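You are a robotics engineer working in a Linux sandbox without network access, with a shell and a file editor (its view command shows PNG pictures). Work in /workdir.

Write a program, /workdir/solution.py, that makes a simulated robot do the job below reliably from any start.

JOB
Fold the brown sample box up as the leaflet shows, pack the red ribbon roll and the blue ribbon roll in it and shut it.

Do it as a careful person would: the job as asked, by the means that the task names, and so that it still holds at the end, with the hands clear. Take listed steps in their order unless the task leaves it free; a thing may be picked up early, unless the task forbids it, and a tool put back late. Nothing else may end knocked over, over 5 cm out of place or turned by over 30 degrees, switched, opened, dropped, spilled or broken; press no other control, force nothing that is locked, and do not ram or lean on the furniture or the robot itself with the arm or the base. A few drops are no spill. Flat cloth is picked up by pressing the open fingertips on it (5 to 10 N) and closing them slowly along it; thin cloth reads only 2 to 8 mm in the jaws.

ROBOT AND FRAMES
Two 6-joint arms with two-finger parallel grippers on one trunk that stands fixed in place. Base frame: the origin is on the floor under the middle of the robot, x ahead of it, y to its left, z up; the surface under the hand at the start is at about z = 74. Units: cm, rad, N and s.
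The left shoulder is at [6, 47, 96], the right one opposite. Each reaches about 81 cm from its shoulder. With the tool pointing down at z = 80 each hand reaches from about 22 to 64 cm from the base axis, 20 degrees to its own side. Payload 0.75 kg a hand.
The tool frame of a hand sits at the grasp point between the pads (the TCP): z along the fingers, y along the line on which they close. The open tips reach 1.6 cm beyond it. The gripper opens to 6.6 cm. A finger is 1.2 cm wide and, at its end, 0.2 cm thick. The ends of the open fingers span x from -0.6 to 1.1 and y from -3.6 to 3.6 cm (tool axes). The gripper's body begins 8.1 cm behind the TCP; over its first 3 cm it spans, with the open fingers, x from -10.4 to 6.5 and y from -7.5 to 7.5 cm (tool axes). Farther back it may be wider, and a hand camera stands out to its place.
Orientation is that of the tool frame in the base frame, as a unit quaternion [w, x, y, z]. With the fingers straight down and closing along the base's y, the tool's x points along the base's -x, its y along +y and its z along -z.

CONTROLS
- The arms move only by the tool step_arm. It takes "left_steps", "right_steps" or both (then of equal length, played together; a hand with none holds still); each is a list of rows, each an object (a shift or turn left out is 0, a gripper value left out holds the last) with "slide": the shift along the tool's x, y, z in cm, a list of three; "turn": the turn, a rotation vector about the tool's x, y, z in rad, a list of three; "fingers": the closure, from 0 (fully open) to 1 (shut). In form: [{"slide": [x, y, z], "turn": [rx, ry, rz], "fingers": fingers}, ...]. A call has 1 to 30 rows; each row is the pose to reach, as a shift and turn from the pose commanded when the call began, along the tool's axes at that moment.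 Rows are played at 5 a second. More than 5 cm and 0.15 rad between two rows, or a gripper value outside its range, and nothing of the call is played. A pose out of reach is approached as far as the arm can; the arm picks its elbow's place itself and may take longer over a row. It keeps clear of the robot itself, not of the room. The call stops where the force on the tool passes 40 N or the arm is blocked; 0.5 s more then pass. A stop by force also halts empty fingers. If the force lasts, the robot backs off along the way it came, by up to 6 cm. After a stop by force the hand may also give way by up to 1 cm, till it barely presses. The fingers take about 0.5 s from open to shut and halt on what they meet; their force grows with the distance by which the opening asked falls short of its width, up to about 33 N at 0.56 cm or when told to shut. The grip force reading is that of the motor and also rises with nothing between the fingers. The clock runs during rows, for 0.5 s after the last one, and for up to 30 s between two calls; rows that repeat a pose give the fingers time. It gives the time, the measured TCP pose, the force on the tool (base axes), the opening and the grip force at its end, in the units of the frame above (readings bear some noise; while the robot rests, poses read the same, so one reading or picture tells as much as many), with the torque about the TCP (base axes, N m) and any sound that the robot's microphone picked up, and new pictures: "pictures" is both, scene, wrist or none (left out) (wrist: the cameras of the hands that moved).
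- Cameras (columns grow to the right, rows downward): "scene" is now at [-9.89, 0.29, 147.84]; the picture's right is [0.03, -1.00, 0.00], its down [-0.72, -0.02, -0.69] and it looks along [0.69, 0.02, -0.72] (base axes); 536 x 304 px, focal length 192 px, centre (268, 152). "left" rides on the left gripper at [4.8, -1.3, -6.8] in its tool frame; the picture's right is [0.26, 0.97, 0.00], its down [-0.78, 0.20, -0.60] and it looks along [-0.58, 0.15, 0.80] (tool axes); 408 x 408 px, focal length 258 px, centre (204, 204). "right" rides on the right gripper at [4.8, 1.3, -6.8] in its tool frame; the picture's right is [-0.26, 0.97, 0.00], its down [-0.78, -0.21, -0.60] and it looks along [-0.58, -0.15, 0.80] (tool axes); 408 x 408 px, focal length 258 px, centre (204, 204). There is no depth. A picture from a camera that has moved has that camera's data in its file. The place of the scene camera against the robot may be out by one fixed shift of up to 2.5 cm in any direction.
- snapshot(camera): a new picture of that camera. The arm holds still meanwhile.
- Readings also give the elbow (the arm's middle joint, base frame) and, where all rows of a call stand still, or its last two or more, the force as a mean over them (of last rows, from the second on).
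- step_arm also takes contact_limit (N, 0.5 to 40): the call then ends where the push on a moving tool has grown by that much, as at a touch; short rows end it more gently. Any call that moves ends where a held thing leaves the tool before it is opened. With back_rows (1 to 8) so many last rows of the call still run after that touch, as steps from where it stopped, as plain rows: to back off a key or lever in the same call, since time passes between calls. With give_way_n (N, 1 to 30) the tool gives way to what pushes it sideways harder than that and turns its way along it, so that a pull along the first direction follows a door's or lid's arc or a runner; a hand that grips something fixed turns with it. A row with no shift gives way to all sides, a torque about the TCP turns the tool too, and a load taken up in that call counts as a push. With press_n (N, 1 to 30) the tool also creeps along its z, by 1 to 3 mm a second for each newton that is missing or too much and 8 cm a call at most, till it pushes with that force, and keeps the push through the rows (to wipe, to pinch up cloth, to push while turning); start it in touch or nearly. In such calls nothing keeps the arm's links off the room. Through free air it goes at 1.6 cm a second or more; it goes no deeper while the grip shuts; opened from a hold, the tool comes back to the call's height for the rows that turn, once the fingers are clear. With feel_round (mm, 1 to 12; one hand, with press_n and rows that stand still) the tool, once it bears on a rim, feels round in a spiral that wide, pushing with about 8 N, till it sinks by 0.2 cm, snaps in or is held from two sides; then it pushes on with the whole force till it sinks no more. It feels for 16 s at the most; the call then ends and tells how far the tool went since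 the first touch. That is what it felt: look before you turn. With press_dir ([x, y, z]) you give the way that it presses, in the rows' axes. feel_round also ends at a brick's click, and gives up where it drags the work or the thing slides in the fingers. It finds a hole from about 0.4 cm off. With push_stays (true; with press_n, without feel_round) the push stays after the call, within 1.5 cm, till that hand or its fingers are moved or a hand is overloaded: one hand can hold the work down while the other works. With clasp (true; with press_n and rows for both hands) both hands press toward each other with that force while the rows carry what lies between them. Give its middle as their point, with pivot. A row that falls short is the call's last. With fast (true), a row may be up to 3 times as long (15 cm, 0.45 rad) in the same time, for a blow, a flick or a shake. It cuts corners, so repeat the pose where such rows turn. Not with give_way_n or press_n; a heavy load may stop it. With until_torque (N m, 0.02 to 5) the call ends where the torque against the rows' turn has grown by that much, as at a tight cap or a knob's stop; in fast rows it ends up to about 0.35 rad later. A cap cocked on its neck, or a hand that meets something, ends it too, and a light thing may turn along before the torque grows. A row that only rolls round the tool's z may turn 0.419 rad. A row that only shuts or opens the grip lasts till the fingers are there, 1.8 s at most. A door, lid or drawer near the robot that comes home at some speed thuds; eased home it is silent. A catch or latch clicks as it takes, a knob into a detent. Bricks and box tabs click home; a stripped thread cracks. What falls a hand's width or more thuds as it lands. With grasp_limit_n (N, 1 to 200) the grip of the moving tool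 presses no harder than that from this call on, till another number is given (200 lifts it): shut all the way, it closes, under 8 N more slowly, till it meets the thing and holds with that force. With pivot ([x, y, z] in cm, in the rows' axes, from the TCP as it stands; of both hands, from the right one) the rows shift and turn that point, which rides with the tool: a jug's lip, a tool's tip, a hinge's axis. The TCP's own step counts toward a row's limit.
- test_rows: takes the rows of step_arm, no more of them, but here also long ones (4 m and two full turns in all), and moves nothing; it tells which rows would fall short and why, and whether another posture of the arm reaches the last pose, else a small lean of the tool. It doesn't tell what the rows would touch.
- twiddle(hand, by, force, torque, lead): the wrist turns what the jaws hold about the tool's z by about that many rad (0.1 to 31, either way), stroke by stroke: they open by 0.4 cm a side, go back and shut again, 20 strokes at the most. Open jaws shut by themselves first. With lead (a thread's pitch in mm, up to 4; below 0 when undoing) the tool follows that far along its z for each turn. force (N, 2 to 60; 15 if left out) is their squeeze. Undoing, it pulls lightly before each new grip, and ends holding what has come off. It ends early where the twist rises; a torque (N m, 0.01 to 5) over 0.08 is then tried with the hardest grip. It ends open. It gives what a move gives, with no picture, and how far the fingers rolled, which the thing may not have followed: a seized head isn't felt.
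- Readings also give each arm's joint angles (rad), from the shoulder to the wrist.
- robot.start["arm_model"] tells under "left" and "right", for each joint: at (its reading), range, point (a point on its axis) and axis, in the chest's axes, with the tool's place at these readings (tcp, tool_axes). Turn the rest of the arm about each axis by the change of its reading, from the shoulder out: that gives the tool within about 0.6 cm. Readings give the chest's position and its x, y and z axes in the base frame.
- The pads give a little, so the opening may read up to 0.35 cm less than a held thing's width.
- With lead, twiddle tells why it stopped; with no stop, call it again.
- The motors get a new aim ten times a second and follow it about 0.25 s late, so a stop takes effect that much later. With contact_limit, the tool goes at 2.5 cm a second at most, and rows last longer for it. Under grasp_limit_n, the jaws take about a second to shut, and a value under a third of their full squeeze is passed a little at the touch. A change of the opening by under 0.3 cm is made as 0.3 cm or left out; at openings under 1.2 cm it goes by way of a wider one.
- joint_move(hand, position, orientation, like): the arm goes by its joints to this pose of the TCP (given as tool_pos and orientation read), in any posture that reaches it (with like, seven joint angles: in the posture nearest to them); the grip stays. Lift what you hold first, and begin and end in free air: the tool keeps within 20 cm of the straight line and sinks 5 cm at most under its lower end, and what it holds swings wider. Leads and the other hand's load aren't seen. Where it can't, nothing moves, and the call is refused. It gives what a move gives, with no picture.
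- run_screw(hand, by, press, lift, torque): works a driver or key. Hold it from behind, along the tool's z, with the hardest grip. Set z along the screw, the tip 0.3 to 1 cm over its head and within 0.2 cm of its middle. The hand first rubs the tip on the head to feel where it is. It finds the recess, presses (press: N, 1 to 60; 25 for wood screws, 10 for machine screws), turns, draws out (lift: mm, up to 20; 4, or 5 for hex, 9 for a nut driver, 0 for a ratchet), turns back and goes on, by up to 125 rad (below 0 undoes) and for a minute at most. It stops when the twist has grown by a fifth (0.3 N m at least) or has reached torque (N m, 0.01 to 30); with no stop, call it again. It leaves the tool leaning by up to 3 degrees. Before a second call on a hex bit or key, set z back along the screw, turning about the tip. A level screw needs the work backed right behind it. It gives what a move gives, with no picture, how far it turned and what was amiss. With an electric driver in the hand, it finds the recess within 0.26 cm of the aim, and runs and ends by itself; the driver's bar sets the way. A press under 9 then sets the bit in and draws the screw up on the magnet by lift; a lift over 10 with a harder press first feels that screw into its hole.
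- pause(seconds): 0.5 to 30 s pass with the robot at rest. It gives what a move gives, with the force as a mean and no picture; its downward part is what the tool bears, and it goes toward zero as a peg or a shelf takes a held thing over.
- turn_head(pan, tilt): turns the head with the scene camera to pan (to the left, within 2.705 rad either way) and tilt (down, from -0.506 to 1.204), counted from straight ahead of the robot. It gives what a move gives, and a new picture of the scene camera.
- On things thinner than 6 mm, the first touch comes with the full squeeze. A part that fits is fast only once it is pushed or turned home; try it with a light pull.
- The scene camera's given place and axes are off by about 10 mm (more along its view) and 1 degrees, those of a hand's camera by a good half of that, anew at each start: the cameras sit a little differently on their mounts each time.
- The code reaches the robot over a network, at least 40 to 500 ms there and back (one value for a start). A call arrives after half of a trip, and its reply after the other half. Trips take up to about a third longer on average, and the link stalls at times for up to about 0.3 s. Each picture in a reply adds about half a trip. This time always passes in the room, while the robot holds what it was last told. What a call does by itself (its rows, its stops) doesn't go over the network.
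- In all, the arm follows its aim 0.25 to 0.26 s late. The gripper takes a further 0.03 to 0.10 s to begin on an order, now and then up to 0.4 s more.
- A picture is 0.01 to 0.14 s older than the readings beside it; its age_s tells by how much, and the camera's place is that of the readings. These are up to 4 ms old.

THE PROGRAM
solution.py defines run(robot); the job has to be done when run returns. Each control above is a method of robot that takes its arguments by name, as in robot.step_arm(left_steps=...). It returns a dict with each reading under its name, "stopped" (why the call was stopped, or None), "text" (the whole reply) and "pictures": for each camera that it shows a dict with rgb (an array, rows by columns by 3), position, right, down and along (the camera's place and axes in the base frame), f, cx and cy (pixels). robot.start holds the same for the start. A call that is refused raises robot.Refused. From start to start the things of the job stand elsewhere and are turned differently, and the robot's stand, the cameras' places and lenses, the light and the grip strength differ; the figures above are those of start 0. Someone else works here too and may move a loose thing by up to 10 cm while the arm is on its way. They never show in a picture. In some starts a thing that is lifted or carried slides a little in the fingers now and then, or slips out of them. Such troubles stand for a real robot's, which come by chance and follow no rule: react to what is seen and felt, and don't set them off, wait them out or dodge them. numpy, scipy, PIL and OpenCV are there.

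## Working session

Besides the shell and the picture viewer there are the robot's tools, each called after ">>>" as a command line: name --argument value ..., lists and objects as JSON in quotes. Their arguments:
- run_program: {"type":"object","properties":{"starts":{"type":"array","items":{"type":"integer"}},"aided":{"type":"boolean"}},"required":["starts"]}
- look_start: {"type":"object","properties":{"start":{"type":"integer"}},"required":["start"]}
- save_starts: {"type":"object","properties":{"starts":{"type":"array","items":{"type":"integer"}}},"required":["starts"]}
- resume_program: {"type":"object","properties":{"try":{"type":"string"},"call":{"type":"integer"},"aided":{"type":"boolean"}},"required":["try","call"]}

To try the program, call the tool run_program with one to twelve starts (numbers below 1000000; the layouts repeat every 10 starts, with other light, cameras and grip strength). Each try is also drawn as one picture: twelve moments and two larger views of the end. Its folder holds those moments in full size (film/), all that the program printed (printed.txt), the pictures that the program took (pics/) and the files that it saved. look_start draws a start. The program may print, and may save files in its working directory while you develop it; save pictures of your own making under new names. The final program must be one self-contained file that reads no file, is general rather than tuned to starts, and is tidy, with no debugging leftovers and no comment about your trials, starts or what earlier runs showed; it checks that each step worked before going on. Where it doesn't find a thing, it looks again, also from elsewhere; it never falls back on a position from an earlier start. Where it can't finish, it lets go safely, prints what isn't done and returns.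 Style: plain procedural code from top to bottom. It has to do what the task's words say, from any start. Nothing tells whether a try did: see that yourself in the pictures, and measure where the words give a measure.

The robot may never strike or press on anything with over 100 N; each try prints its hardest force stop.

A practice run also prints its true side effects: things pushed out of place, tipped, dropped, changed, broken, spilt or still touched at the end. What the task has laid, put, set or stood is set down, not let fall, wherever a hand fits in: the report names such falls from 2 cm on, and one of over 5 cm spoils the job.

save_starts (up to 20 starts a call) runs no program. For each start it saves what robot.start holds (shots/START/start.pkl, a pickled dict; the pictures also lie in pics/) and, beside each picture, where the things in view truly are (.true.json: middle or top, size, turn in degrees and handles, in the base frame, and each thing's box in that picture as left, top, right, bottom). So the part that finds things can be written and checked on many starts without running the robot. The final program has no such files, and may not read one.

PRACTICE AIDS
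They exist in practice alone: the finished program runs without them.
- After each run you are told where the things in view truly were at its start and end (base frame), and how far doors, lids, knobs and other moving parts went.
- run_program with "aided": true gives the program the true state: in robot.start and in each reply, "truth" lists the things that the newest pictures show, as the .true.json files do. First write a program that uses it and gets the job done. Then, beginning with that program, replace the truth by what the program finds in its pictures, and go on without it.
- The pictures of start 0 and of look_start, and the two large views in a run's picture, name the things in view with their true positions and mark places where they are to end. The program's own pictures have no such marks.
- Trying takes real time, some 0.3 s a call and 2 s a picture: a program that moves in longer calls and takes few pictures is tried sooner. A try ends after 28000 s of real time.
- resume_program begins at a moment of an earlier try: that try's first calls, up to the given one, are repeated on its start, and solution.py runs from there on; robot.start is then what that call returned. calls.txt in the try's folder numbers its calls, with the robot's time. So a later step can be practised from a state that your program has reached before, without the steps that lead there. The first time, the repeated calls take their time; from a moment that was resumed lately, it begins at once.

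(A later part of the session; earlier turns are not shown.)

```bash
cd /workdir && wc -l lib.py motion.py box.py see.py look.py steps.py front.py lid.py pack.py main.py hook.py && cat front.py
```

```text
  169 lib.py
  183 motion.py
  106 box.py
  280 see.py
  318 look.py
  330 steps.py
  255 front.py
  224 lid.py
  113 pack.py
  129 main.py
  109 hook.py
 2216 total


# ---------------------------------------------------------------- work with one hand holding the floor down

FRONT = 'front wall', 'wall top', 'inner wall'
ENDS = {1: 'back', -1: 'front'}


def finger_points(sides):
    """The edges of the fingers on these sides (+1, -1) of the tool's y, from the middle of the pad's end."""
    return np.array([(x, y * (.21 + .43 * d), -d) for d in np.arange(0, 6.1, .5)
                     for x in (-.49 - .36 * d, .49 + .22 * d) for y in (0, *sides)])


def girth(R, normal, along, extent, sides=(1, -1)):
    """How far the fingers stand out from their tip towards a panel that reaches so far along them."""
    points = finger_points(sides) @ R.T
    return (points[points @ along <= extent] @ normal).max()


def spot(name, angles, x, y, z=CARD / 2):
    """A point of a panel, given on the flat blank, and the panel's axes, with these creases changed."""
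    R, p = panel_frames(S.place, {**S.angles, **dict(angles)})[name]
    return p + R @ vec(x, y, z), R


def plan_hold(h, end):
    """Shut fingers on the floor, leaning away from the end of the box that is worked on."""
    point, obstacles, choices = at(0, -4.5 * end, CARD), work_balls(), []
    for side in range(-60, 61, 20):
        for lean, R in leanings(h, point, (20, 32), range(0, 360, 30), side):
            margin = comfort(h, [(point, R)], 0, obstacles)
            if margin > 0:
                balls = arm_balls(h, solve(h, point, R), 0)
                into = ((balls[:, :3] - at(0, 0)) @ way(0, end) + balls[:, 3]).max()
                choices.append(option(min(margin, 1), max(into + 3, 0) / 8 + lean / 400, h=h, pose=(point, R), balls=balls))
    return best_of(choices)


def plan_end(end):
    """The hold that leaves the other hand most room for all that is to be done at that end."""
    choices = []
    for h in HANDS:
        hold = plan_hold(h, end)
        hold.score, jobs = hold.margin, [(plan_ear, side, end) for side in SIDES if S.angles[ear_name(side, end)] < 60]
        for planner, *arguments in jobs + [(plan_break,), (plan_front,)] * (end < 0):
            if hold.margin > -1:
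                depend(hold, planner(hold, *arguments))
        choices.append(hold)
    return best_of(choices)


def held(planner, *arguments):
    """Have one hand hold the floor down as this planner has it, unless it does so already."""
    if S.hold is None or S.hold.kind != (planner, arguments):
        if S.hold:
            let_up()
            look()
        hold = arrange(planner, *arguments)
        approach(hold.h, *hold.pose, 0)
        bear_down(hold.h, PIN)
        nudge(hold.h, press=PIN, hold=2, push_stays=True)
        hold.kind, S.hold, S.busy = (planner, arguments), hold, {hold.h}
        look()
        if S.hold is None:
            raise Upset
    return S.hold


def let_up():
    if S.hold:
        h, S.hold = S.hold.h, None
        home = unit((S.arm[h].shoulder - tips(h)[0]) * (1, 1, 0))
        slide(h, -.05 * (PIN - 6) * home, 6, 3, hold=1)
        lift(h, 9)
        S.busy = set()


def push_along(plan, back):
    """Come down at the first pose, go through the others, ease off to one of them and rise."""
    h = feasible(plan).h
    approach(h, *plan.poses[0], plan.gaps[0], stop=0)
    for k in range(1, len(plan.poses)):
        if strive(h, *plan.poses[k], plan.gaps[k], 3 if k == len(plan.poses) - 1 else 1, 2) > 1.8:
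            break
    for k in range(k - 1, back - 1 if k > back else -1, -1):
        follow(h, [plan.poses[k]], .8, gaps=plan.gaps[k])
    follow(h, [(plan.poses[k][0] + 9 * UP, plan.poses[k][1])], 1.5)


# ---------------------------------------------------------------- the ears

def ear_name(side, end):
    return '%s %s ear' % (SIDES[side], ENDS[end])


def plan_ear(hold, side, end):
    """One pad pushes the ear round, low down: pushed high up, the side would tip in and ground it."""
    name = ear_name(side, end)
    h, obstacles, choices = OTHER[hold.h], work_balls(), []
    angles = np.linspace(S.angles[name], 156 if end > 0 else 168, 9)
    spots = [spot(name, {name: angle}, 8.9 * side, 12.2 * end) for angle in angles]
    for lean in (15, 25, 35):
        for first, last in ((14, -22), (14, -8), (6, -22), (6, -8), (0, -15)):
            for flip in (1, -1):
                poses, gaps, high = [], [], 0
                for k, (point, panel) in enumerate(spots):
                    tilt = np.interp(angles[k], (30, 130), (first, last))
                    R = about(way(-end, 0), lean) @ about(way(0, side), tilt) @ frame(-UP, way(side * flip, 0))
                    normal, along = panel[:, 2], side * panel[:, 0]
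                    off = girth(R, normal, along, 3.5, [flip])
                    high = max(high, (off - girth(R, normal, along, .8, [flip])) * (1 if angles[k] < 60 else .4))
                    opening = np.interp(angles[k], (75, 115), (3, 0))
                    finger = point - normal * (off + CARD / 2 + 1.2 * (k == 0))
                    finger[2] = max(finger[2], TABLE + 1.1)
                    poses.append((finger - flip * R[:, 1] * opening / 2, R))
                    gaps.append(opening)
                choices.append(option(comfort(h, poses[::2], 2, obstacles, hold.balls), high + lean / 400,
                                      h=h, poses=poses, gaps=gaps, back=np.abs(angles - 72).argmin()))
    return best_of(choices)


def fold_ear(side, end):
    plan = plan_ear(held(plan_end, end), side, end)
    S.expected = {ear_name(side, end): 82}
    push_along(plan, plan.back)


# ---------------------------------------------------------------- the front wall

# Front wall, wall top and inner wall as they go over, with the hand's lean and opening.
ROLL_OVER = [(80, 0, 52, -45, 6), (90, 5, 60, -42, 6.5), (90, 15, 80, -36, 6.5), (90, 35, 90, -28, 5.6),
             (90, 55, 95, -18, 4), (90, 70, 98, -8, 2.2), (90, 85, 95, 0, 1.2)]


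def plan_break(hold):
    """Take the inner wall by its faces and lift the front wall by it. On the way back the inner wall is creased:
    left straight, it would shove the ears inward and land on them."""
    h, obstacles, choices = OTHER[hold.h], work_balls(FRONT), []
    first = S.angles['front wall']
    states = [(first, 0, max(40 - first, S.angles['inner wall'])), (max(first, 20), 0, 36), (max(first, 42), 0, 22),
              (65, 0, 10), (86, 0, -4), (56, 0, 32), (30, 8, 74)]
    spots = [spot('inner wall', zip(FRONT, state), 0, -16.3) for state in states]
    for tilt in range(-20, 31, 10):
        for flip in (1, -1):
            poses = [(point, about(way(0, 1), tilt) @ frame(R[:, 1], flip * R[:, 2])) for point, R in spots]
            tip, R = poses[-1]
            leave = [(tip - 3.3 * R[:, 2], R), (tip - 3.3 * R[:, 2] + 5 * UP, poses[-3][1])]
            margin = min(comfort(h, poses, 3, obstacles, hold.balls), comfort(h, leave, 3, obstacles) + 1)
            choices.append(option(margin, (tilt / 60) ** 2, h=h, poses=poses, leave=leave))
    return best_of(choices)


def raise_front():
    plan = feasible(plan_break(held(plan_end, -1)))
    h, (tip, R) = plan.h, plan.poses[0]
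    arrive(h, tip - 8 * R[:, 2] + 2 * UP, R)
    S.expected = {'front wall': 36, 'inner wall': 33}
    follow(h, [(tip - 4 * R[:, 2], R), (tip, R)], 1.2, gaps=4.5)
    nudge(h, gaps=0, hold=4, grasp_limit_n=200)
    for pose in plan.poses[1:-2]:
        strive(h, *pose, 0, 2, 2.5)
    follow(h, plan.poses[-2:], 1, hold=3)
    nudge(h, gaps=5, hold=2)
    follow(h, plan.leave, 1.5)


def plan_seat(h, other):
    """Shut fingers laid across the top of the front wall from inside the box."""
    obstacles, choices = work_balls(FRONT), []
    for x in (-4, -2.5, 2.5, 4):
        for swing_by in (-30, -15, 0, 15, 30):
            for lean in (62, 67):
                for turn in (0, 180):
                    R = about(UP, swing_by) @ about(way(-1, 0), lean) @ frame(-UP, about(UP, turn) @ way(0, 1))
                    under = finger_points((1, -1)) @ R.T
                    under = under[np.abs(under @ way(0, 1) - 1.5) < .5]
                    tip = at(x, -7.6, 5.6) - 1.5 * way(0, 1) - under[:, 2].min() * UP
                    margin = comfort(h, [(tip, R), (tip + 4 * UP, R)], 0, obstacles, other)
                    choices.append(option(margin, abs(swing_by) / 100 + abs(lean - 67) / 30, h=h, pose=(tip, R)))
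    return best_of(choices)


def plan_front(hold):
    """One finger pushes the inner wall up, over and down; the other comes down outside the front wall."""
    h, now = OTHER[hold.h], vec(*(S.angles[name] for name in FRONT), -45, 0)
    path = [np.r_[np.maximum(state[:3], np.minimum(now[:3], (0, 55, 70))), state[3:]] for state in ROLL_OVER]
    path = [now, now, (now + path[0]) / 2] + path
    points = [spot('inner wall', zip(FRONT, state), 0, -16.4 if k < 3 else -16.9, -2.5 if k == 0 else -.2)[0]
              for k, state in enumerate(path)]
    obstacles, choices = work_balls(FRONT), []
    inward, axis = way(0, 1), way(-1, 0)
    for flip in (1, -1):
        rolls, seats = [], []
        for tilt in range(-20, 31, 10):
            R = about(inward, tilt) @ frame(-UP, flip * inward)
            poses = [astride(point, R, -inward, axis, *state[3:]) for point, state in zip(points, path)]
            rolls.append(option(comfort(h, poses, 2, obstacles, hold.balls), (tilt / 90) ** 2,
                                h=h, poses=poses, gaps=[state[4] for state in path]))
        for x, tilt in ((3, 28), (3, 18), (-3, -12), (-3, -22)):
            pose = at(x, -7.75, 2.3), about(inward, tilt) @ frame(-UP, flip * inward)
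            clasp = option(comfort(h, [pose], 1.5, obstacles, hold.balls))
            if clasp.margin > 0:
                seats.append(plan_seat(hold.h, arm_balls(h, solve(h, *pose), 1.5)))
                seats[-1].clasp = pose
                depend(seats[-1], clasp)
        plan = best_of(rolls)
        plan.seat = depend(plan, best_of(seats))
        choices.append(plan)
    return best_of(choices)


def press_ridge(h, tip, R):
    strive(h, tip + .9 * UP, R, 0, 2, 1.5)
    for force in (5, 12, 19, 26, 26):
        slide(h, (tip - tips(h)[0]) * (1.3, 1.3, 0) + .25 * way(0, 1) * (force > 5), force, 3, hold=2 + 3 * (force == 5))


def ease_off(h):
    slide(h, -.5 * way(0, 1), 5, 3, hold=2)
    lift(h, 1.2)


def roll_over():
    """Roll the inner wall over. Its top is creased with the jaws loose, then the tabs are pressed into their slots."""
    plan = feasible(plan_front(held(plan_end, -1)))
    jaws, h, (tip, R), clasp = plan.h, plan.seat.h, plan.seat.pose, plan.seat.clasp
    approach(jaws, *plan.poses[0], 0, stop=0)
    S.expected, S.clicks = dict(zip(FRONT, (90, 88, 92))), 0
    for pose, opening in zip(plan.poses[1:], plan.gaps[1:]):
        if strive(jaws, *pose, opening, 2, 2, grasp_limit_n=200) > 1.2:     # it has jammed
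            raise Upset
    follow(jaws, [clasp], 1, 4, 1.7)
    if strive(jaws, *clasp, 1.7, 3, 2) > 1.5:
        raise Upset
    let_up()
    goto(h, tip + 6 * UP, R)
    S.busy = {h}
    press_ridge(h, tip, R)
    for _ in range(3):
        ease_off(h)
        nudge(jaws, gaps=0, hold=4, grasp_limit_n=200)
        if gap(jaws) < .5:      # the wall isn't between them
            raise Upset
        nudge(jaws, gaps=0, hold=3, grasp_limit_n=5)
        ridge = tip + way(0, 1) * ((tips(jaws)[0] - at(0, -7.8)) @ way(0, 1))
        press_ridge(h, ridge, R)
        if S.clicks >= 2:
            break
    nudge(jaws, gaps=3, hold=2)
    slide(h, (ridge - tips(h)[0]) * (1.3, 1.3, 0) + .25 * way(0, 1), 26, 3, hold=6)
    follow(jaws, [(clasp[0] - 9 * clasp[1][:, 2], clasp[1])], 1.5)
    ease_off(h)
    follow(h, [(ridge + 7 * UP, R)])
    S.busy = set()
```

```bash
cd /workdir && cat lib.py motion.py main.py
```

```text
import re
from itertools import islice
from types import SimpleNamespace

import cv2
import numpy as np
from scipy.ndimage import distance_transform_edt
from scipy.spatial.transform import Rotation

HANDS = ('left', 'right')
OTHER = {'left': 'right', 'right': 'left'}
MIRROR = {'left': -1, 'right': 1}
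TABLE = 74.0
DECK = 18., 83.                         # front and top of the robot's own deck
CHART = 90, 140                         # extent of the maps of the table
HEADROOM = 40                           # and their height over it
UP = np.array([0., 0., 1.])
TIP = np.array([.39, 0., 1.6])          # midway between the fingertips, tool frame
FULL_GAP = 6.6
SAG = np.radians([.3, .16, .17, .3, .3, 0])         # give of each joint per N m
DRAG = np.radians([.22, .75, .55, .3, .3, .35])     # lag of each joint from friction
S = SimpleNamespace()                   # what is known of robot and work


class GiveUp(Exception):
    """The job can't be finished."""


class Upset(Exception):
    """A piece of work has to be broken off: a thing was moved, a place is out of reach, or a force stopped the hand."""


# ---------------------------------------------------------------- geometry

def vec(*a):
    return np.array(a, float)


def unit(v):
    return v / np.linalg.norm(v)


def rot(v):
    return cv2.Rodrigues(np.asarray(v, float))[0]


def rotvec(R):
    return Rotation.from_matrix(R).as_rotvec()


def about(axis, degrees):
    return rot(np.asarray(axis, float) * np.radians(degrees))


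def rz(a):
    c, s = np.cos(a), np.sin(a)
    return np.array([[c, -s, 0], [s, c, 0], [0, 0, 1]])


def ry(a):
    c, s = np.cos(a), np.sin(a)
    return np.array([[c, 0, s], [0, 1, 0], [-s, 0, c]])


def frame(z, y):
    """Tool orientation with the fingers along z, closing along y."""
    z = unit(np.asarray(z, float))
    y = unit(y - z * (y @ z))
    return np.array([np.cross(y, z), y, z]).T


# ---------------------------------------------------------------- arm model

def read_arm(model):
    point, at = np.array(model['point']), model['at']
    upper, fore = point[3] - point[1], point[5] - point[3]
    radial = np.cross(model['axis'][1], UP)
    return SimpleNamespace(
        shoulder=point[1] + np.round(S.now['chest position']),
        upper=np.linalg.norm(upper), fore=np.linalg.norm(fore),
        hand=np.linalg.norm(model['tcp'] - point[5]),
        bend=np.arctan2(upper @ radial, upper[2]) - at[1],
        limits=np.delete(model['range'], 2, 0), offset=np.zeros(6), gap=FULL_GAP)


def chain(h, q):
    """TCP, orientation, and a point on each joint's axis with that axis."""
    arm, s = S.arm[h], MIRROR[h]
    waist = rz(s * q[0])
    fore = waist @ ry(q[1] + q[2])
    rolled = fore @ rz(s * q[3])
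    R = rolled @ ry(q[4]) @ rz(s * q[5])
    elbow = arm.shoulder + arm.upper * (waist @ ry(q[1] + arm.bend))[:, 2]
    wrist = elbow + arm.fore * fore[:, 2]
    points = np.array([arm.shoulder, arm.shoulder, elbow, wrist, wrist, wrist])
    axes = np.array([s * UP, waist[:, 1], waist[:, 1], s * fore[:, 2], rolled[:, 1], s * R[:, 2]])
    return wrist + arm.hand * R[:, 2], R, points, axes


def solve(h, tip, R):
    """Joint angles that put the fingertips there, or None if too far."""
    arm, s = S.arm[h], MIRROR[h]
    w = tip - R @ TIP - arm.hand * R[:, 2] - arm.shoulder
    d = np.linalg.norm(w)
    if not 8 < d < arm.upper + arm.fore:
        return None
    azimuth, line = np.arctan2(w[1], w[0]), np.arccos(w[2] / d)
    a1 = line - np.arccos((d * d + arm.upper ** 2 - arm.fore ** 2) / (2 * d * arm.upper))
    a2 = line + np.arccos((d * d + arm.fore ** 2 - arm.upper ** 2) / (2 * d * arm.fore))
    m = (rz(azimuth) @ ry(a2)).T @ R
    return vec(s * azimuth, a1 - arm.bend, a2 - a1 + arm.bend, s * np.arctan2(m[1, 2], m[0, 2]),
               np.arccos(np.clip(m[2, 2], -1, 1)), s * np.arctan2(m[2, 1], -m[2, 0]))


def ease(h, q):
    """How far (rad) the posture is from a joint's end, a stretched elbow or a straight wrist."""
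    if q is None:
        return -1.
    low, high = S.arm[h].limits.T
    return min((q - low).min(), (high - q).min(), (q[2] - .3) / 2, q[4] - .2)


def weight_torque(h, q):
    p, R, points, axes = chain(h, q)
    masses = ((.8, .3 * points[1] + .7 * points[2], 1), (.32, .75 * points[2] + .25 * points[3], 2),
              (.41, .22 * points[2] + .78 * points[3], 3), (.12, points[4], 4),
              (.55, p - 11 * R[:, 2] - 1.5 * R[:, 0], 5))
    torque = np.zeros(6)
    for mass, centre, last in masses:
        moment = np.cross(centre - points[:last + 1], -.0981 * mass * UP)
        torque[:last + 1] += (moment * axes[:last + 1]).sum(1)
    return torque


def hand_balls(gap):
    """The hand as balls (x, y, z, radius) in the tool frame."""
    balls = [(0, y, -9.8, 1.9) for y in (-6, -4, -2, 0, 2, 4, 6)]
    balls += [(0, 0, z, 3.3) for z in (-13, -16.5, -20)]
    balls += [(-4.5, 0, -12, 2.6), (-7.7, 0, -11, 3), (2.5, 0, -9.5, 2.2), (4.8, 0, -8.2, 2.5)]
    for s in (-1, 1):
        balls += [(x, s * (gap / 2 + y), z, r) for x, y, z, r in
                  ((.3, .5, -.2, 1), (.15, .8, -2, 1.55), (-.8, 1.3, -4.2, 1.6), (.8, 1.3, -4.2, 1.6),
                   (-1.4, 1.7, -6.8, 1.9), (1.1, 1.7, -6.8, 1.9))]
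    return np.array(balls, float)


def arm_balls(h, q, gap):
    p, R, points, _ = chain(h, q)
    hand = hand_balls(gap)
    hand[:, :3] = hand[:, :3] @ R.T + p
    fore = [(*(points[3] + k * (points[2] - points[3])), 3) for k in (.15, .3, .45, .6)]
    return np.vstack([hand, fore])


def ball_gap(a, b):
    return (np.linalg.norm(a[:, None, :3] - b[None, :, :3], axis=2) - a[:, None, 3] - b[None, :, 3]).min()


def mapped(chart, points):
    """A map of the table or of the room over it, one cell to the cm, read at these points."""
    cells = np.atleast_2d(points)[:, :chart.ndim] + (0, CHART[1] // 2, -TABLE)[:chart.ndim]
    return chart[tuple(np.clip(np.round(cells), 0, np.subtract(chart.shape, 1)).astype(int).T)]


def room_gap(balls):
    """Clearance of a hand from what stands on the table and, fingers aside, from the table and the robot's deck."""
    body = balls[balls[:, 3] > 1.85]
    deck = np.hypot(np.maximum(body[:, 0] - DECK[0], 0), np.maximum(body[:, 2] - DECK[1], 0))
    return min((np.minimum(body[:, 2] - TABLE, deck) - body[:, 3]).min(), (mapped(S.elbow_room, balls) - balls[:, 3]).min())


# ---------------------------------------------------------------- moving

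def call(name, **arguments):
    reply = getattr(S.robot, name)(**arguments)
    if 't' in reply:
        S.now = reply
    S.clicks += str(reply.get('heard')).count('click')
    return reply


def joints(h):
    return np.delete(S.now[h + '_joint angles'], 2)


def tips(h):
    """Where the fingertips are, and how the hand is turned."""
    p, R = chain(h, joints(h) + S.arm[h].offset)[:2]
    return p + R @ TIP, R


def gap(h):
    return S.now[h + '_finger_gap']


def take_stock(h):
    """Start afresh from the measured pose."""
    arm = S.arm[h]
    arm.q, arm.lag, arm.pose = joints(h), np.zeros(6), tips(h)
    arm.sent, arm.lead = chain(h, arm.q)[:2], np.zeros(3)


def command(h, tip, R):
    """The pose to ask for so that the soft arm gets its fingertips there."""
    arm = S.arm[h]
    q = solve(h, tip, R)
    if q is None:
        raise Upset
    q = q - arm.offset
    arm.lag = np.clip(arm.lag + (q - arm.q) / .002, -1, 1)
    arm.q, arm.pose = q, (tip, R)
    return chain(h, q - SAG * weight_torque(h, q) + DRAG * arm.lag)[:2]


def goto(h, tip, R):
    """A move by the joints through free air."""
    arm = S.arm[h]
    first, sent = joints(h), command(h, tip, R)
    arm.lead = np.zeros(3)
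    try:
        reply = call('joint_move', hand=h, position=sent[0].tolist(), like=np.insert(arm.q, 2, 0).tolist(),
                     orientation=np.roll(Rotation.from_matrix(sent[1]).as_quat(), 1).tolist())
    except S.robot.Refused:
        steps = np.linspace(first, arm.q, int(np.abs(arm.q - first).max() / .1) + 2)[1:-1]
        play(h, between(arm.sent, [chain(h, q)[:2] for q in steps] + [sent], 4, 8), None, 1)
        return
    arm.sent = sent
    if reply['stopped']:
        take_stock(h)
        raise Upset


def between(start, way, step, degrees):
    poses, (p0, R0) = [], start
    for p, R in way:
        turn = rotvec(R0.T @ R)
        n = int(max(np.linalg.norm(p - p0) / step, np.degrees(np.linalg.norm(turn)) / degrees) + .999) or 1
        poses += [(p0 + (p - p0) * k / n, R0 @ rot(turn * k / n)) for k in range(1, n + 1)]
        p0, R0 = p, R
    return poses


def play(h, poses, gaps, hold, press=0, **options):
    """Send commanded poses as rows."""
    arm = S.arm[h]
    gaps = np.broadcast_to(arm.gap if gaps is None else gaps, len(poses))
    rows = list(zip(poses, gaps))
    rows += rows[-1:] * hold
    while rows:
        (p0, R0), part = arm.sent, rows[:30]
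        steps = [{'slide': (R0.T @ (p - p0)).tolist(), 'turn': rotvec(R0.T @ R).tolist(),
                  'fingers': float(np.clip(1 - g / FULL_GAP, 0, 1))} for (p, R), g in part]
        if press:
            options.update(press_n=float(press), press_dir=(tips(h)[1].T @ -UP).tolist())
        stopped = call('step_arm', **{h + '_steps': steps}, **options)['stopped'] or ''
        row = re.search(r'row (\d+)', stopped)
        done = min(max(int(row[1]), 1), len(part)) if row else len(part)
        arm.sent, arm.gap = part[done - 1]
        rows = rows[done:]
        if stopped and 'left the tool' not in stopped:
            take_stock(h)
            raise Upset
        if stopped and not press:       # the robot has given up its aim for the measured pose
            aim, arm.sent = arm.sent, chain(h, joints(h))[:2]
            rows = [(pose, arm.gap) for pose in between(arm.sent, [aim], 1, 5)] + rows


def follow(h, way, step=3., degrees=6., gaps=None, hold=0, **options):
    """Take the fingertips through these poses."""
    poses = [command(h, *pose) for pose in between(S.arm[h].pose, way, step, degrees)]
    play(h, poses, gaps, hold, **options)


def nudge(h, way=None, press=0, gaps=None, hold=0, **options):
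    """Rows counted from the last aim, for work in touch; with press the force sets the height."""
    arm = S.arm[h]
    (tip0, R0), (p0, sent) = arm.pose, arm.sent
    way = way or [arm.pose]
    poses = [(p0 + sent @ R0.T @ (tip - tip0 - (R - R0) @ TIP), sent @ R0.T @ R) for tip, R in way]
    arm.pose = way[-1]
    play(h, poses, gaps, hold, press, **options)


def swung(pose, point, axis, degrees):
    turn = about(axis, degrees)
    return point + turn @ (pose[0] - point), turn @ pose[1]


def swing(h, point, axis, degrees, step):
    n = int(abs(degrees) / step + .999) or 1
    return [swung(S.arm[h].pose, point, axis, degrees * k / n) for k in range(1, n + 1)]


def lift(h, rise, gaps=None):
    tip, R = S.arm[h].pose
    nudge(h, between((tip, R), [(tip + rise * UP, R)], 1.5, 6), gaps=gaps)
    goto(h, *tips(h))


def drifting(poses, shift):
    return [(p + shift * (k + 1) / len(poses), R) for k, (p, R) in enumerate(poses)]


def slide(h, shift, press, rows=4, **options):
    nudge(h, drifting([S.arm[h].pose] * rows, shift), press, **options)


def bear_down(h, force):
    """Touch down and press. The arm is drawn in meanwhile, or its give would shove the work away."""
    home = unit((S.arm[h].shoulder - tips(h)[0]) * (1, 1, 0))
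    nudge(h, press=6, hold=7)
    steps = int((force - 6) / 9 + .999)
    for k in range(1, steps + 1):
        slide(h, home * .05 * (force - 6) / steps, 6 + (force - 6) * k / steps, 3, hold=1)


def strive(h, tip, R, opening=0., tries=1, most=4., **options):
    """Move against a resistance: the aim is led on by as much as the soft arm stays behind.
    Returns how far short the fingertips end."""
    arm = S.arm[h]
    for _ in range(tries):
        part = between(arm.pose, [(tip + arm.lead, R)], .6, 4)
        gaps = np.linspace(arm.gap, opening, len(part) + 1)[1:]
        play(h, [command(h, *pose) for pose in part], gaps, 0, **options)
        short = tip - tips(h)[0]
        arm.lead = arm.lead + short - np.clip(short, -.25, .25)
        arm.lead *= most / max(most, np.linalg.norm(arm.lead))
        if np.linalg.norm(short) < .5:
            break
    return np.linalg.norm(short)


def withdraw():
    """Let go and draw both hands back from the work, last the one that holds it down."""
    hands, S.busy, S.hold = sorted(HANDS, key=S.busy.__contains__), set(), None
    for h in hands:
        for _ in range(2):
            take_stock(h)
            tip, R = tips(h)
            if tip[2] > TABLE + 21:
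                break
            try:
                if h == S.laden:
                    nudge(h, press=4, hold=29)
                    S.laden, tip = None, tips(h)[0]
                    take_stock(h)
                nudge(h, gaps=min(gap(h) + 1.5, FULL_GAP), hold=2)
                back = tip - 4 * R[:, 2] + UP
                follow(h, [(back, R), (back + 6 * UP, R)], 1.2)
                break
            except Upset:
                pass


# ---------------------------------------------------------------- the job

def attempt(action, *arguments):
    """One piece of work, and a look at what came of it. False if it was broken off."""
    try:
        action(*arguments)
        calm = True
    except Upset:
        withdraw()
        calm = False
    look()
    return calm


def fold(name, angle, tries, action, *arguments):
    """Repeat an action till that crease is seen to rest at this angle or more."""
    for _ in range(tries):
        if S.angles[name] < angle:
            attempt(action, *arguments)
    if S.angles[name] < angle:
        raise GiveUp('the %s is not folded' % name)


def clear_work_place():
    goal = work_place()
    for colour in 3 * COLOURS:
        seek_roll(colour)
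        if distance_to_work(S.rolls[colour], goal) < 5.2:
            attempt(set_aside, colour, goal)


def bring_to_work_place():
    for _ in range(4):
        goal = work_place()
        off = np.diff(places_between(S.place, goal, 2), axis=0)[0]
        if np.hypot(*off[:2]) < 2.5 and abs(off[2]) < .09:
            break
        clear_work_place()
        attempt(carry, goal)


def fold_sides():
    clear_work_place()
    for name in sorted(('left side', 'right side'), key=lambda name: -plan_stroke(name).score):
        fold(name, 55, 14, stroke, name)
        attempt(bend, name, 154)
        fold(name, 78, 3, bend, name, 158)
    fold('inner wall', 23, 8, stroke, 'inner wall')     # far enough to be gripped later
    bring_to_work_place()


def fold_ears():
    for end in ENDS:
        for side in SIDES:
            fold(ear_name(side, end), 66, 4, fold_ear, side, end)


def fold_front():
    for _ in range(5):
        fold('front wall', 22, 3, raise_front)
        attempt(let_up)
        for side in SIDES:
            attempt(erect, side)
        attempt(roll_over)
        if S.angles['front wall'] > 75 and (S.clicks >= 2 or S.angles['wall top'] + S.angles['inner wall'] > 150):
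            settle(dict.fromkeys(FRONT + ('left side', 'right side', 'left front ear', 'right front ear'), 90.))
            return
    raise GiveUp('the inner wall is not latched')


def fold_lid_edges():
    for name in LID[3:]:
        fold(name, 55, 14, stroke, name)
        fold(name, 88, 3, bend, name, 168)
        settle({name: S.angles[name]})
    fold('lid flap', 55, 14, stroke, 'lid flap')


def fold_back_wall():
    attempt(lift_lid)
    fold('back wall', 18, 2, lift_lid)
    attempt(let_up)


def pack_rolls():
    for colour in 5 * COLOURS:
        if not packed(colour):
            attempt(pack, colour)
    for colour in COLOURS:
        if not packed(colour):
            raise GiveUp('the %s roll is not packed' % colour)


def shut_box():
    for _ in range(4):
        if sum(lid_state()) < 150:
            attempt(tuck_lid)
        if sum(lid_state()) >= 150 and attempt(press_lid) and sum(lid_state()) > 168:
            return
    raise GiveUp('the lid is not shut')


def begin(robot):
    S.robot, S.now = robot, robot.start
    S.arm = {h: read_arm(robot.start['arm_model'][h]) for h in HANDS}
    S.errors, S.known, S.white = np.zeros(30), np.eye(30), dict.fromkeys(CAMERAS, vec(150, 150, 150))
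    S.footing, S.elbow_room = np.full(CHART, 50.), np.full((*CHART, HEADROOM), 50.)
    S.place, S.angles, S.rolls = vec(42, 0, np.pi), dict.fromkeys(HINGES, 0.), {}
    S.expected, S.loose, S.busy, S.hold, S.laden, S.clicks = {}, set(), set(), None, None, 0
    for h in HANDS:
        take_stock(h)


STEPS = survey, fold_sides, fold_ears, fold_front, fold_lid_edges, fold_back_wall, pack_rolls, shut_box


def run(robot):
    begin(robot)
    for k, step in enumerate(STEPS):
        try:
            step()
        except (GiveUp, Upset, robot.Refused) as reason:
            withdraw()
            print('Stopped:', str(reason) or 'a hand met something', '- not done:',
                  ', '.join(left.__name__.replace('_', ' ') for left in STEPS[k:]))
            return
    print('The box is folded, packed and shut.')
```

```bash
cd /workdir && cat box.py steps.py
```

```text
# ---------------------------------------------------------------- the box

def mirrored(half):
    return half + [(-x, y) for x, y in half[::-1]]


def make_panels():
    """The blank: x across, y towards the lid. Each panel has a parent, a point on its crease,
    the way it sticks out from there, and an outline."""
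    panels = {
        'floor': (None, (0, 0), (0, 0), mirrored([(7.6, -8.15), (7.6, 8.15)])),
        'front wall': ('floor', (0, -8.15), (0, -1), mirrored([(7.7, -13.1), (7.7, -8.15)])),
        'wall top': ('front wall', (0, -13.1), (0, -1), mirrored([(7.45, -13.75), (7.45, -13.1)])),
        'inner wall': ('wall top', (0, -13.75), (0, -1), mirrored([(7.1, -18.5), (7.39, -13.75)])),
        'back wall': ('floor', (0, 8.15), (0, 1), mirrored([(7.7, 8.15), (7.7, 13.05)])),
        'lid': ('back wall', (0, 13.05), (0, 1), mirrored([(7.3, 13.05), (7.3, 28.3)])),
        'lid flap': ('lid', (0, 28.3), (0, 1), mirrored([(6.82, 28.3), (5.55, 32.69)]))}
    for name, s in (('right', 1), ('left', -1)):
        side = name + ' side'
        for key, parent, crease, out, outline in (
                (side, 'floor', (7.6, 0), (1, 0), [(7.6, -7.85), (12.6, -7.85), (12.6, 7.85), (7.6, 7.85)]),
                (name + ' front ear', side, (10.15, -7.85), (0, -1),
                 [(7.9, -13.83), (11.41, -13.83), (12.4, -11.83), (12.4, -7.85), (7.9, -7.85)]),
                (name + ' back ear', side, (10.15, 7.85), (0, 1),
                 [(7.9, 7.85), (12.4, 7.85), (12.4, 11.58), (11.41, 13.58), (7.9, 13.58)]),
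                (name + ' lid wing', 'lid', (7.3, 22.3), (1, 0),
                 [(7.3, 13.6), (8.2, 14.1), (9, 14.68), (10, 15.9), (11.32, 18.31), (11.32, 26.3), (7.3, 27.9)])):
            panels[key] = (parent, (s * crease[0], crease[1]), (s * out[0], out[1]),
                           [(s * x, y) for x, y in outline][::s])
    for name, (parent, crease, out, outline) in panels.items():
        crease, out = vec(*crease, CARD / 2), vec(*out, 0)
        outline = np.array([(x, y, CARD / 2) for x, y in outline])
        panels[name] = SimpleNamespace(parent=parent, crease=crease, out=out, axis=np.cross(out, UP),
                                       outline=outline, width=((outline - crease) @ out).max())
    return panels


CARD = .3
ROLL_WIDTH, ROLL_HEIGHT = 5.6, 1.9
COLOURS = 'red', 'blue'
SIDES = {1: 'right', -1: 'left'}
PANELS = make_panels()


def panel_frames(place, angles):
    """Turn and shift that take each panel from the flat blank to where it is."""
    frames = {'floor': (rz(place[2]), vec(place[0], place[1], TABLE))}
    for name, panel in PANELS.items():
        if panel.parent:
            R, p = frames[panel.parent]
            fold = about(panel.axis, angles[name])
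            frames[name] = R @ fold, p + R @ (panel.crease - fold @ panel.crease)
    return frames


def at(x, y, z=0.):
    """A point given in the box's own axes."""
    return rz(S.place[2]) @ vec(x, y, z) + vec(S.place[0], S.place[1], TABLE)


def way(x, y, z=0.):
    return rz(S.place[2]) @ vec(x, y, z)


def in_box(point):
    """A place on the table in the box's own axes."""
    return (rz(S.place[2]).T @ vec(*(point[:2] - S.place[:2]), 0))[:2]


def crease_of(name):
    """Middle of a panel's crease, its outward way when unfolded, and its axis."""
    panel = PANELS[name]
    R, p = panel_frames(S.place, S.angles)[panel.parent]
    return p + R @ panel.crease, R @ panel.out, R @ panel.axis


def work_balls(without=()):
    """Raised card edges and loose rolls, as balls."""
    points = []
    for name, (R, p) in panel_frames(S.place, S.angles).items():
        if name not in without:
            corners = PANELS[name].outline @ R.T + p
            for a, b in zip(corners, np.roll(corners, 1, 0)):
                points += list(np.linspace(a, b, int(np.linalg.norm(b - a) / 2) + 2))
    balls = [(*p, .2) for p in points if p[2] > TABLE + .8]
    return np.array(balls + [(*p, TABLE, 3.2) for p in S.rolls.values()] + [(0, 0, 0, 0)])


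def comfort(h, poses, opening, obstacles, other=None):
    """The least margin (cm, or tenths of a rad) along these poses."""
    least, last = 9., None
    for pose in poses:
        q = solve(h, *pose)
        least = min(least, 10 * ease(h, q))
        if least < 0:
            return least
        if last is not None and np.abs(q - last).max() > 1.6:
            return -1.
        last = q
        balls = arm_balls(h, q, opening)
        least = min(least, room_gap(balls), ball_gap(balls[balls[:, 3] > 1.85], obstacles))
        if other is not None:
            least = min(least, ball_gap(balls, other) - .4)
    return least


# ---------------------------------------------------------------- placing the work within reach

AMPLE = 1.5         # more margin than this is no better
EASY = .7           # a plan with this score needs no better place


def arrive(h, tip, R):
    """Go to where a piece of work begins, and make sure that the box is still there."""
    if OTHER[h] not in S.busy:
        park(OTHER[h])
    travel(h, tip, R)
    if not S.busy and box_moved():
        raise Upset


def approach(h, tip, R, opening, stop=1.):
    """From above down to just over that pose."""
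    arrive(h, tip + 9 * UP, R)
    if abs(gap(h) - opening) > 1.5:
        nudge(h, gaps=opening)
    follow(h, [(tip + stop * UP, R)], 1.5, gaps=opening)


def leanings(h, point, leans, turns=(0, 90, 180, 270), side=0):
    """Orientations that point down, and by these angles away from the shoulder."""
    away = about(UP, side) @ unit((point - S.arm[h].shoulder) * (1, 1, 0))
    for lean in leans:
        for turn in turns:
            yield lean, about(np.cross(away, UP), lean) @ frame(-UP, about(UP, turn) @ away)


def option(margin, drawback=0., **details):
    """One way to do a piece of work. It scores its least margin, less a share for what speaks against it."""
    margin = min(margin, AMPLE)
    return SimpleNamespace(margin=margin, score=margin - drawback * max(margin, 0) / AMPLE, **details)


def best_of(options):
    return max(options, key=lambda c: c.score, default=option(-9))


def depend(plan, part):
    """A plan is no better than this part of it."""
    plan.margin, plan.score = min(plan.margin, part.margin), min(plan.score, part.score)
    return part


def feasible(plan):
    if plan.margin < 0:
        raise Upset
    return plan


def haul(h, shift, press):
    """Drag the pinned card along."""
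    goal = tips(h)[0] + shift
    for _ in range(4):
        left = (goal - tips(h)[0]) * (1, 1, 0)
        far = np.linalg.norm(left)
        if far < .8:
            break
        slide(h, left * (1 + .5 / far), press, int(far / .9) + 2, hold=1)


def drag(shift):
    obstacles, choices = work_balls(), []
    for h in HANDS:
        for y in (0, -3, 3):
            point = at(0, y, CARD)
            for lean, R in leanings(h, point, (0, 15, 30)):
                margin = min(comfort(h, [(point, R)], 0, obstacles),
                             comfort(h, [(point + shift, R)], 0, obstacles + (*shift, 0)))
                choices.append(option(margin, (lean + abs(y)) / 60, h=h, pose=(point, R)))
    plan = feasible(best_of(choices))
    approach(plan.h, *plan.pose, 0)
    bear_down(plan.h, 8)
    before = tips(plan.h)[0]
    haul(plan.h, shift, 8)
    S.place[:2] += (tips(plan.h)[0] - before)[:2]
    lift(plan.h, 9)


def footprint(place):
    """Points all round the box, if it stood there."""
    R, p = stacked_frames(np.r_[place, box_state()[3:]])
    return np.einsum('nij,nj->ni', R[RIM_PANEL], RIM_POINT) + p[RIM_PANEL]


def places_between(start, goal, count=5):
    turn = (goal[2] - start[2] + np.pi) % (2 * np.pi) - np.pi
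    return np.linspace(start, (goal[0], goal[1], start[2] + turn), count)


def room_at(place, rolls):
    """The box's least margin there to the table's edge, the leaflet and these rolls."""
    rim = footprint(place)
    margins = [mapped(S.footing, rim[RIM_PANEL == 0]).min() - 1, mapped(S.elbow_room, rim).min() - 2.5]
    return min(margins + [np.linalg.norm(rim[:, :2] - roll, axis=1).min() - 4.5 for roll in rolls])


def has_room(start, goal, rolls):
    least = min(room_at(start, rolls), 0)
    return all(room_at(place, rolls) >= least for place in places_between(start, goal)[1:])


def work_place():
    """Where both arms work best, with the lid to the robot's right, as far as the table allows."""
    places = [vec(x, y, np.radians(turn)) for x in (38, 40, 42, 44) for y in range(-16, 5, 2) for turn in (180, 170, 160)]
    return min(places, key=lambda p: abs(p[0] - 40) / 4 + abs(p[1]) / 6 + 5 * (np.pi - p[2]) + 3 * max(1 - room_at(p, []), 0))


def standing_sides():
    return [side for side in SIDES if S.angles[SIDES[side] + ' side'] > 60]


def plan_carry(sides, goal=None):
    """Take a standing side between the fingers and slide the box along by it."""
    obstacles, choices = work_balls(), []
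    places = [S.place] if goal is None else places_between(S.place, goal, 4)
    for side in sides:
        for h in HANDS:
            for y in (-3, 3):
                for lean in (-30, -15, 0, 15, 30):
                    for flip in (1, -1):
                        tip, R = vec(7.8 * side, y, 2.3), about((1, 0, 0), lean) @ frame(-UP, vec(flip, 0, 0))
                        poses = [(vec(p[0], p[1], TABLE) + rz(p[2]) @ tip, rz(p[2]) @ R) for p in places]
                        margin = min(comfort(h, poses[:1], 5, obstacles), comfort(h, poses, 5, obstacles[-1:]))
                        choices.append(option(margin, (lean / 60) ** 2, h=h, poses=poses, goal=places[-1]))
    return best_of(choices)


def take_side(plan):
    h, (tip, R) = feasible(plan).h, plan.poses[-1]
    approach(h, *plan.poses[0], 5.4, stop=0)
    nudge(h, gaps=0, hold=5, grasp_limit_n=20)
    follow(h, plan.poses, .8, 3, hold=1)
    nudge(h, gaps=4, hold=2)
    S.place = plan.goal.copy()
    follow(h, [(tip + 9 * UP, R)], 1.5)


def carry(goal):
    """To the goal, or as far towards it as one hand reaches."""
    for part in places_between(S.place, goal, 4)[:0:-1]:
        plan = plan_carry(standing_sides(), part)
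        if plan.score > .3:
            break
    take_side(plan)


def arrange(planner, *arguments):
    """A plan for the next piece of work; the box is moved first if it lies awkwardly."""
    plan = planner(*arguments)
    if plan.score >= EASY:
        return plan
    place, best, goal = S.place.copy(), plan.score + .25, None
    loose = [centre for colour, centre in S.rolls.items() if not packed(colour)]
    middle, turns = (work_place(), (0, -.17, .17, -.35, .35)) if standing_sides() else (place, (0,))
    steps = [vec(x, y, turn) for x in range(-12, 13, 3) for y in range(-12, 13, 3) for turn in turns]
    steps = sorted(((np.linalg.norm(step * (1, 1, 20)), step) for step in steps), key=lambda s: s[0])
    for far, step in islice((s for s in steps if has_room(place, middle + s[1], loose)), 120):
        if goal is not None and best > EASY + .2 - far / 20:
            break
        S.place = middle + step
        score = planner(*arguments).score - far / 40
        if score > best:
            best, goal = score, S.place
    S.place = place
    if goal is not None:
        if standing_sides() and plan_carry(standing_sides(), goal).score > .3:
            carry(goal)
        else:
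            drag((goal - place) * (1, 1, 0))
        look()
        plan = planner(*arguments)
    return feasible(plan)


def erect(side):
    """A side that has sagged outward is gripped upright; the crease's friction keeps it there."""
    take_side(arrange(plan_carry, [side]))


# ---------------------------------------------------------------- raising a panel with one hand
# One fingertip pins the card inside the crease, the other takes the panel's edge, and the hand
# rolls about the first. Card springs back by a good third, so it takes several strokes.

PIN = 23            # N
SQUEEZE = 17        # N
ROLL = 36           # degrees
BEND_ROLL = 34


def sprung(angle):
    """Where a crease comes to rest that was bent so far."""
    return .64 * (angle - 10)


def astride(pin, R, out, axis, roll, opening):
    """The hand's pose with one fingertip on the pin point."""
    turn = about(axis, roll)
    return pin + turn @ out * opening / 2, turn @ R


def plan_pinch(name, inside, span, path, shoves):
    """A hand that goes through these rolls and openings, pinning the card so far inside the crease."""
    crease, out, axis = crease_of('wall top' if name == 'inner wall' else name)
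    footing = mapped(S.footing, crease)[0] / 2
    leeway = max(mapped(S.elbow_room, footprint(S.place) - 2 * out).min() - 1, .3)      # the box gives as it is worked on
    obstacles, choices = work_balls([name]), []
    for h in HANDS:
        for lean in range(-30, 31, 10):
            for along in (0,) if name == 'inner wall' else (-2, 0, 2):
                for flip in (1, -1):
                    R = about(out, lean) @ frame(-UP, flip * out)
                    pin = crease + along * axis - inside * out + CARD / 2 * UP
                    poses = [astride(pin, R, out, axis, *state) for state in path]
                    shoved = [(tip - shove * out, turned) for (tip, turned), shove in zip(poses, shoves)]
                    margin = min(comfort(h, poses, 4, obstacles), comfort(h, shoved, 4, obstacles[-1:]), footing, leeway)
                    choices.append(option(margin, (lean / 32) ** 2 + abs(along) / 20, h=h, R=R, pin=pin))
    plan = best_of(choices)
    vars(plan).update(out=out, axis=axis, inside=inside, span=span)
    return plan


def plan_stroke(name):
    width, angle = PANELS[name].width, S.angles[name]
    if name == 'inner wall':
        width, angle = width + .6, angle + S.angles['wall top']
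    flat = angle < 7
    reach = width * np.cos(np.radians(angle)) + CARD / 2 * np.sin(np.radians(angle)) + (.55 if flat else .7)
    inside = min(FULL_GAP - reach, 1.5)
    span = inside + reach
    plan = plan_pinch(name, inside, span, ((-5, span), (ROLL / 2, span - 1), (ROLL + 2, 3)), (-.5, 2, 3))
    plan.width, plan.flat = width, flat
    return plan


def bend_path(name, furthest, inside):
    """Rolls and openings that bend a standing panel on: first the outer pad takes its edge, then the fingertip its face."""
    first, radius, path = min(S.angles[name], 90), inside * np.sin(np.radians(BEND_ROLL)), []
    for angle in np.linspace(first, furthest, int((furthest - first) / 4) + 2):
        a, t = np.radians((angle, np.interp(angle, (first, 90 + BEND_ROLL), (2, BEND_ROLL))))
        if angle < 90 + BEND_ROLL:
            opening = inside * np.cos(t) + PANELS[name].width * np.cos(a - t) + CARD / 2
        else:
            across = inside + radius * np.cos(a) + CARD / 2 * np.sin(a)
            rise = radius * np.sin(a) - CARD / 2 * (1 + np.cos(a))
            t, opening = np.arctan2(rise, across), np.hypot(rise, across)
        path.append((np.degrees(t), min(opening - .15, FULL_GAP)))
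    return path


def plan_bend(name, furthest):
    reach = PANELS[name].width * max(np.cos(np.radians(S.angles[name])), 0) + CARD / 2 + .6
    inside = min(FULL_GAP - reach, 4.3)
    return plan_pinch(name, inside, FULL_GAP, [(1, FULL_GAP), *bend_path(name, furthest, inside)[::-5][::-1]], ())


def finger(plan, side, pose):
    """The outer (+1) or the inner (-1) fingertip."""
    return pose[0] + side * pose[1] @ plan.R.T @ plan.out * gap(plan.h) / 2


def rolled(plan, pose):
    return np.degrees(np.arcsin((pose[1] @ plan.R.T @ plan.out)[2] / np.cross(plan.axis, plan.out)[2]))


def trace(plan, path, press, hold=0, **options):
    """Keep the pinning fingertip still through these rolls and openings."""
    aim = S.arm[plan.h].pose
    pin, lead = finger(plan, -1, aim), rolled(plan, aim) - rolled(plan, tips(plan.h))
    poses = [astride(pin, plan.R, plan.out, plan.axis, roll + lead, opening) for roll, opening in path]
    nudge(plan.h, poses, press, [opening for _, opening in path], hold, **options)


def stroke(name):
    plan = arrange(plan_stroke, name)
    h, out, axis, arm = plan.h, plan.out, plan.axis, S.arm[plan.h]
    approach(h, *astride(plan.pin, plan.R, out, axis, -5 if plan.flat else 1, plan.span), plan.span)
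    S.expected = {name: S.angles[name] if plan.flat else 73}
    bear_down(h, PIN)
    if plan.flat:       # roll till the inner fingertip takes the load; past the table's edge it has it from the start
        first = S.now[h + '_moment'] @ axis
        for _ in range(10 if first > -.03 * PIN else 4):
            nudge(h, swing(h, finger(plan, 1, arm.pose), axis, .6, 1), PIN, hold=1)
            if S.now[h + '_moment'] @ axis < first - .04 * PIN:
                break
    landed = finger(plan, -1, tips(h))
    slight = name == 'inner wall' and not plan.flat     # raised far, it would be in the way of the ears
    closure = plan.width - 1.75 if slight else .62 * plan.inside
    gripping = max(plan.width - 2, closure + .3)        # a narrower opening means that the edge has slipped
    squeeze = 9 if plan.flat else SQUEEZE               # the full squeeze at once would pull the pin over the crease
    slide(h, -(.4 if plan.flat or slight else 1.4) * out, PIN, gaps=closure, hold=3, grasp_limit_n=squeeze)
    start = finger(plan, -1, tips(h))
    for k in range(7):
        slide(h, -.8 * out, PIN, 3, hold=1, grasp_limit_n=min(squeeze + 3 * k, SQUEEZE))
        if (start - finger(plan, -1, tips(h))) @ out > .3:
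            break
    kept = ROLL * slight        # how far the edge has been raised
    for _ in range(5):
        step = min(13, ROLL - rolled(plan, tips(h)))
        if step < 2 or (plan.flat or slight) and gap(h) < gripping:
            break
        arc = swing(h, finger(plan, -1, arm.pose), axis, step, 1.5 if plan.flat else 2.5)
        nudge(h, drifting(arc, -.045 * step * out), PIN, grasp_limit_n=SQUEEZE)
        if gap(h) > gripping:
            kept = max(kept, rolled(plan, tips(h)))
    nudge(h, press=PIN, hold=10)
    if plan.flat or slight or gap(h) > gripping:
        settle({name: max(S.angles[name], sprung(S.angles[name] + kept))})
    slide(h, 1.5 * out, 7, hold=1)
    trace(plan, np.linspace((rolled(plan, tips(h)), gap(h)), (3, plan.span), 17)[1:], 7)
    haul(h, out * ((landed - finger(plan, -1, tips(h))) @ out), 7)
    lift(h, 9)


def bend(name, furthest):
    plan = arrange(plan_bend, name, furthest)
    h = plan.h
    approach(h, *astride(plan.pin, plan.R, plan.out, plan.axis, 1, plan.span), plan.span)
    ears = {ear: -5. for ear in HINGES if PANELS[ear].parent == name and abs(S.angles[ear]) < 30}
    S.expected = {name: sprung(furthest - 12), **ears}
    bear_down(h, 15)
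    path = bend_path(name, furthest, plan.inside + (plan.pin - finger(plan, -1, tips(h))) @ plan.out)
    trace(plan, path, PIN, 8, grasp_limit_n=25)
    trace(plan, path[::-2] + [(2, plan.span)], 8)
    lift(h, 9)
```

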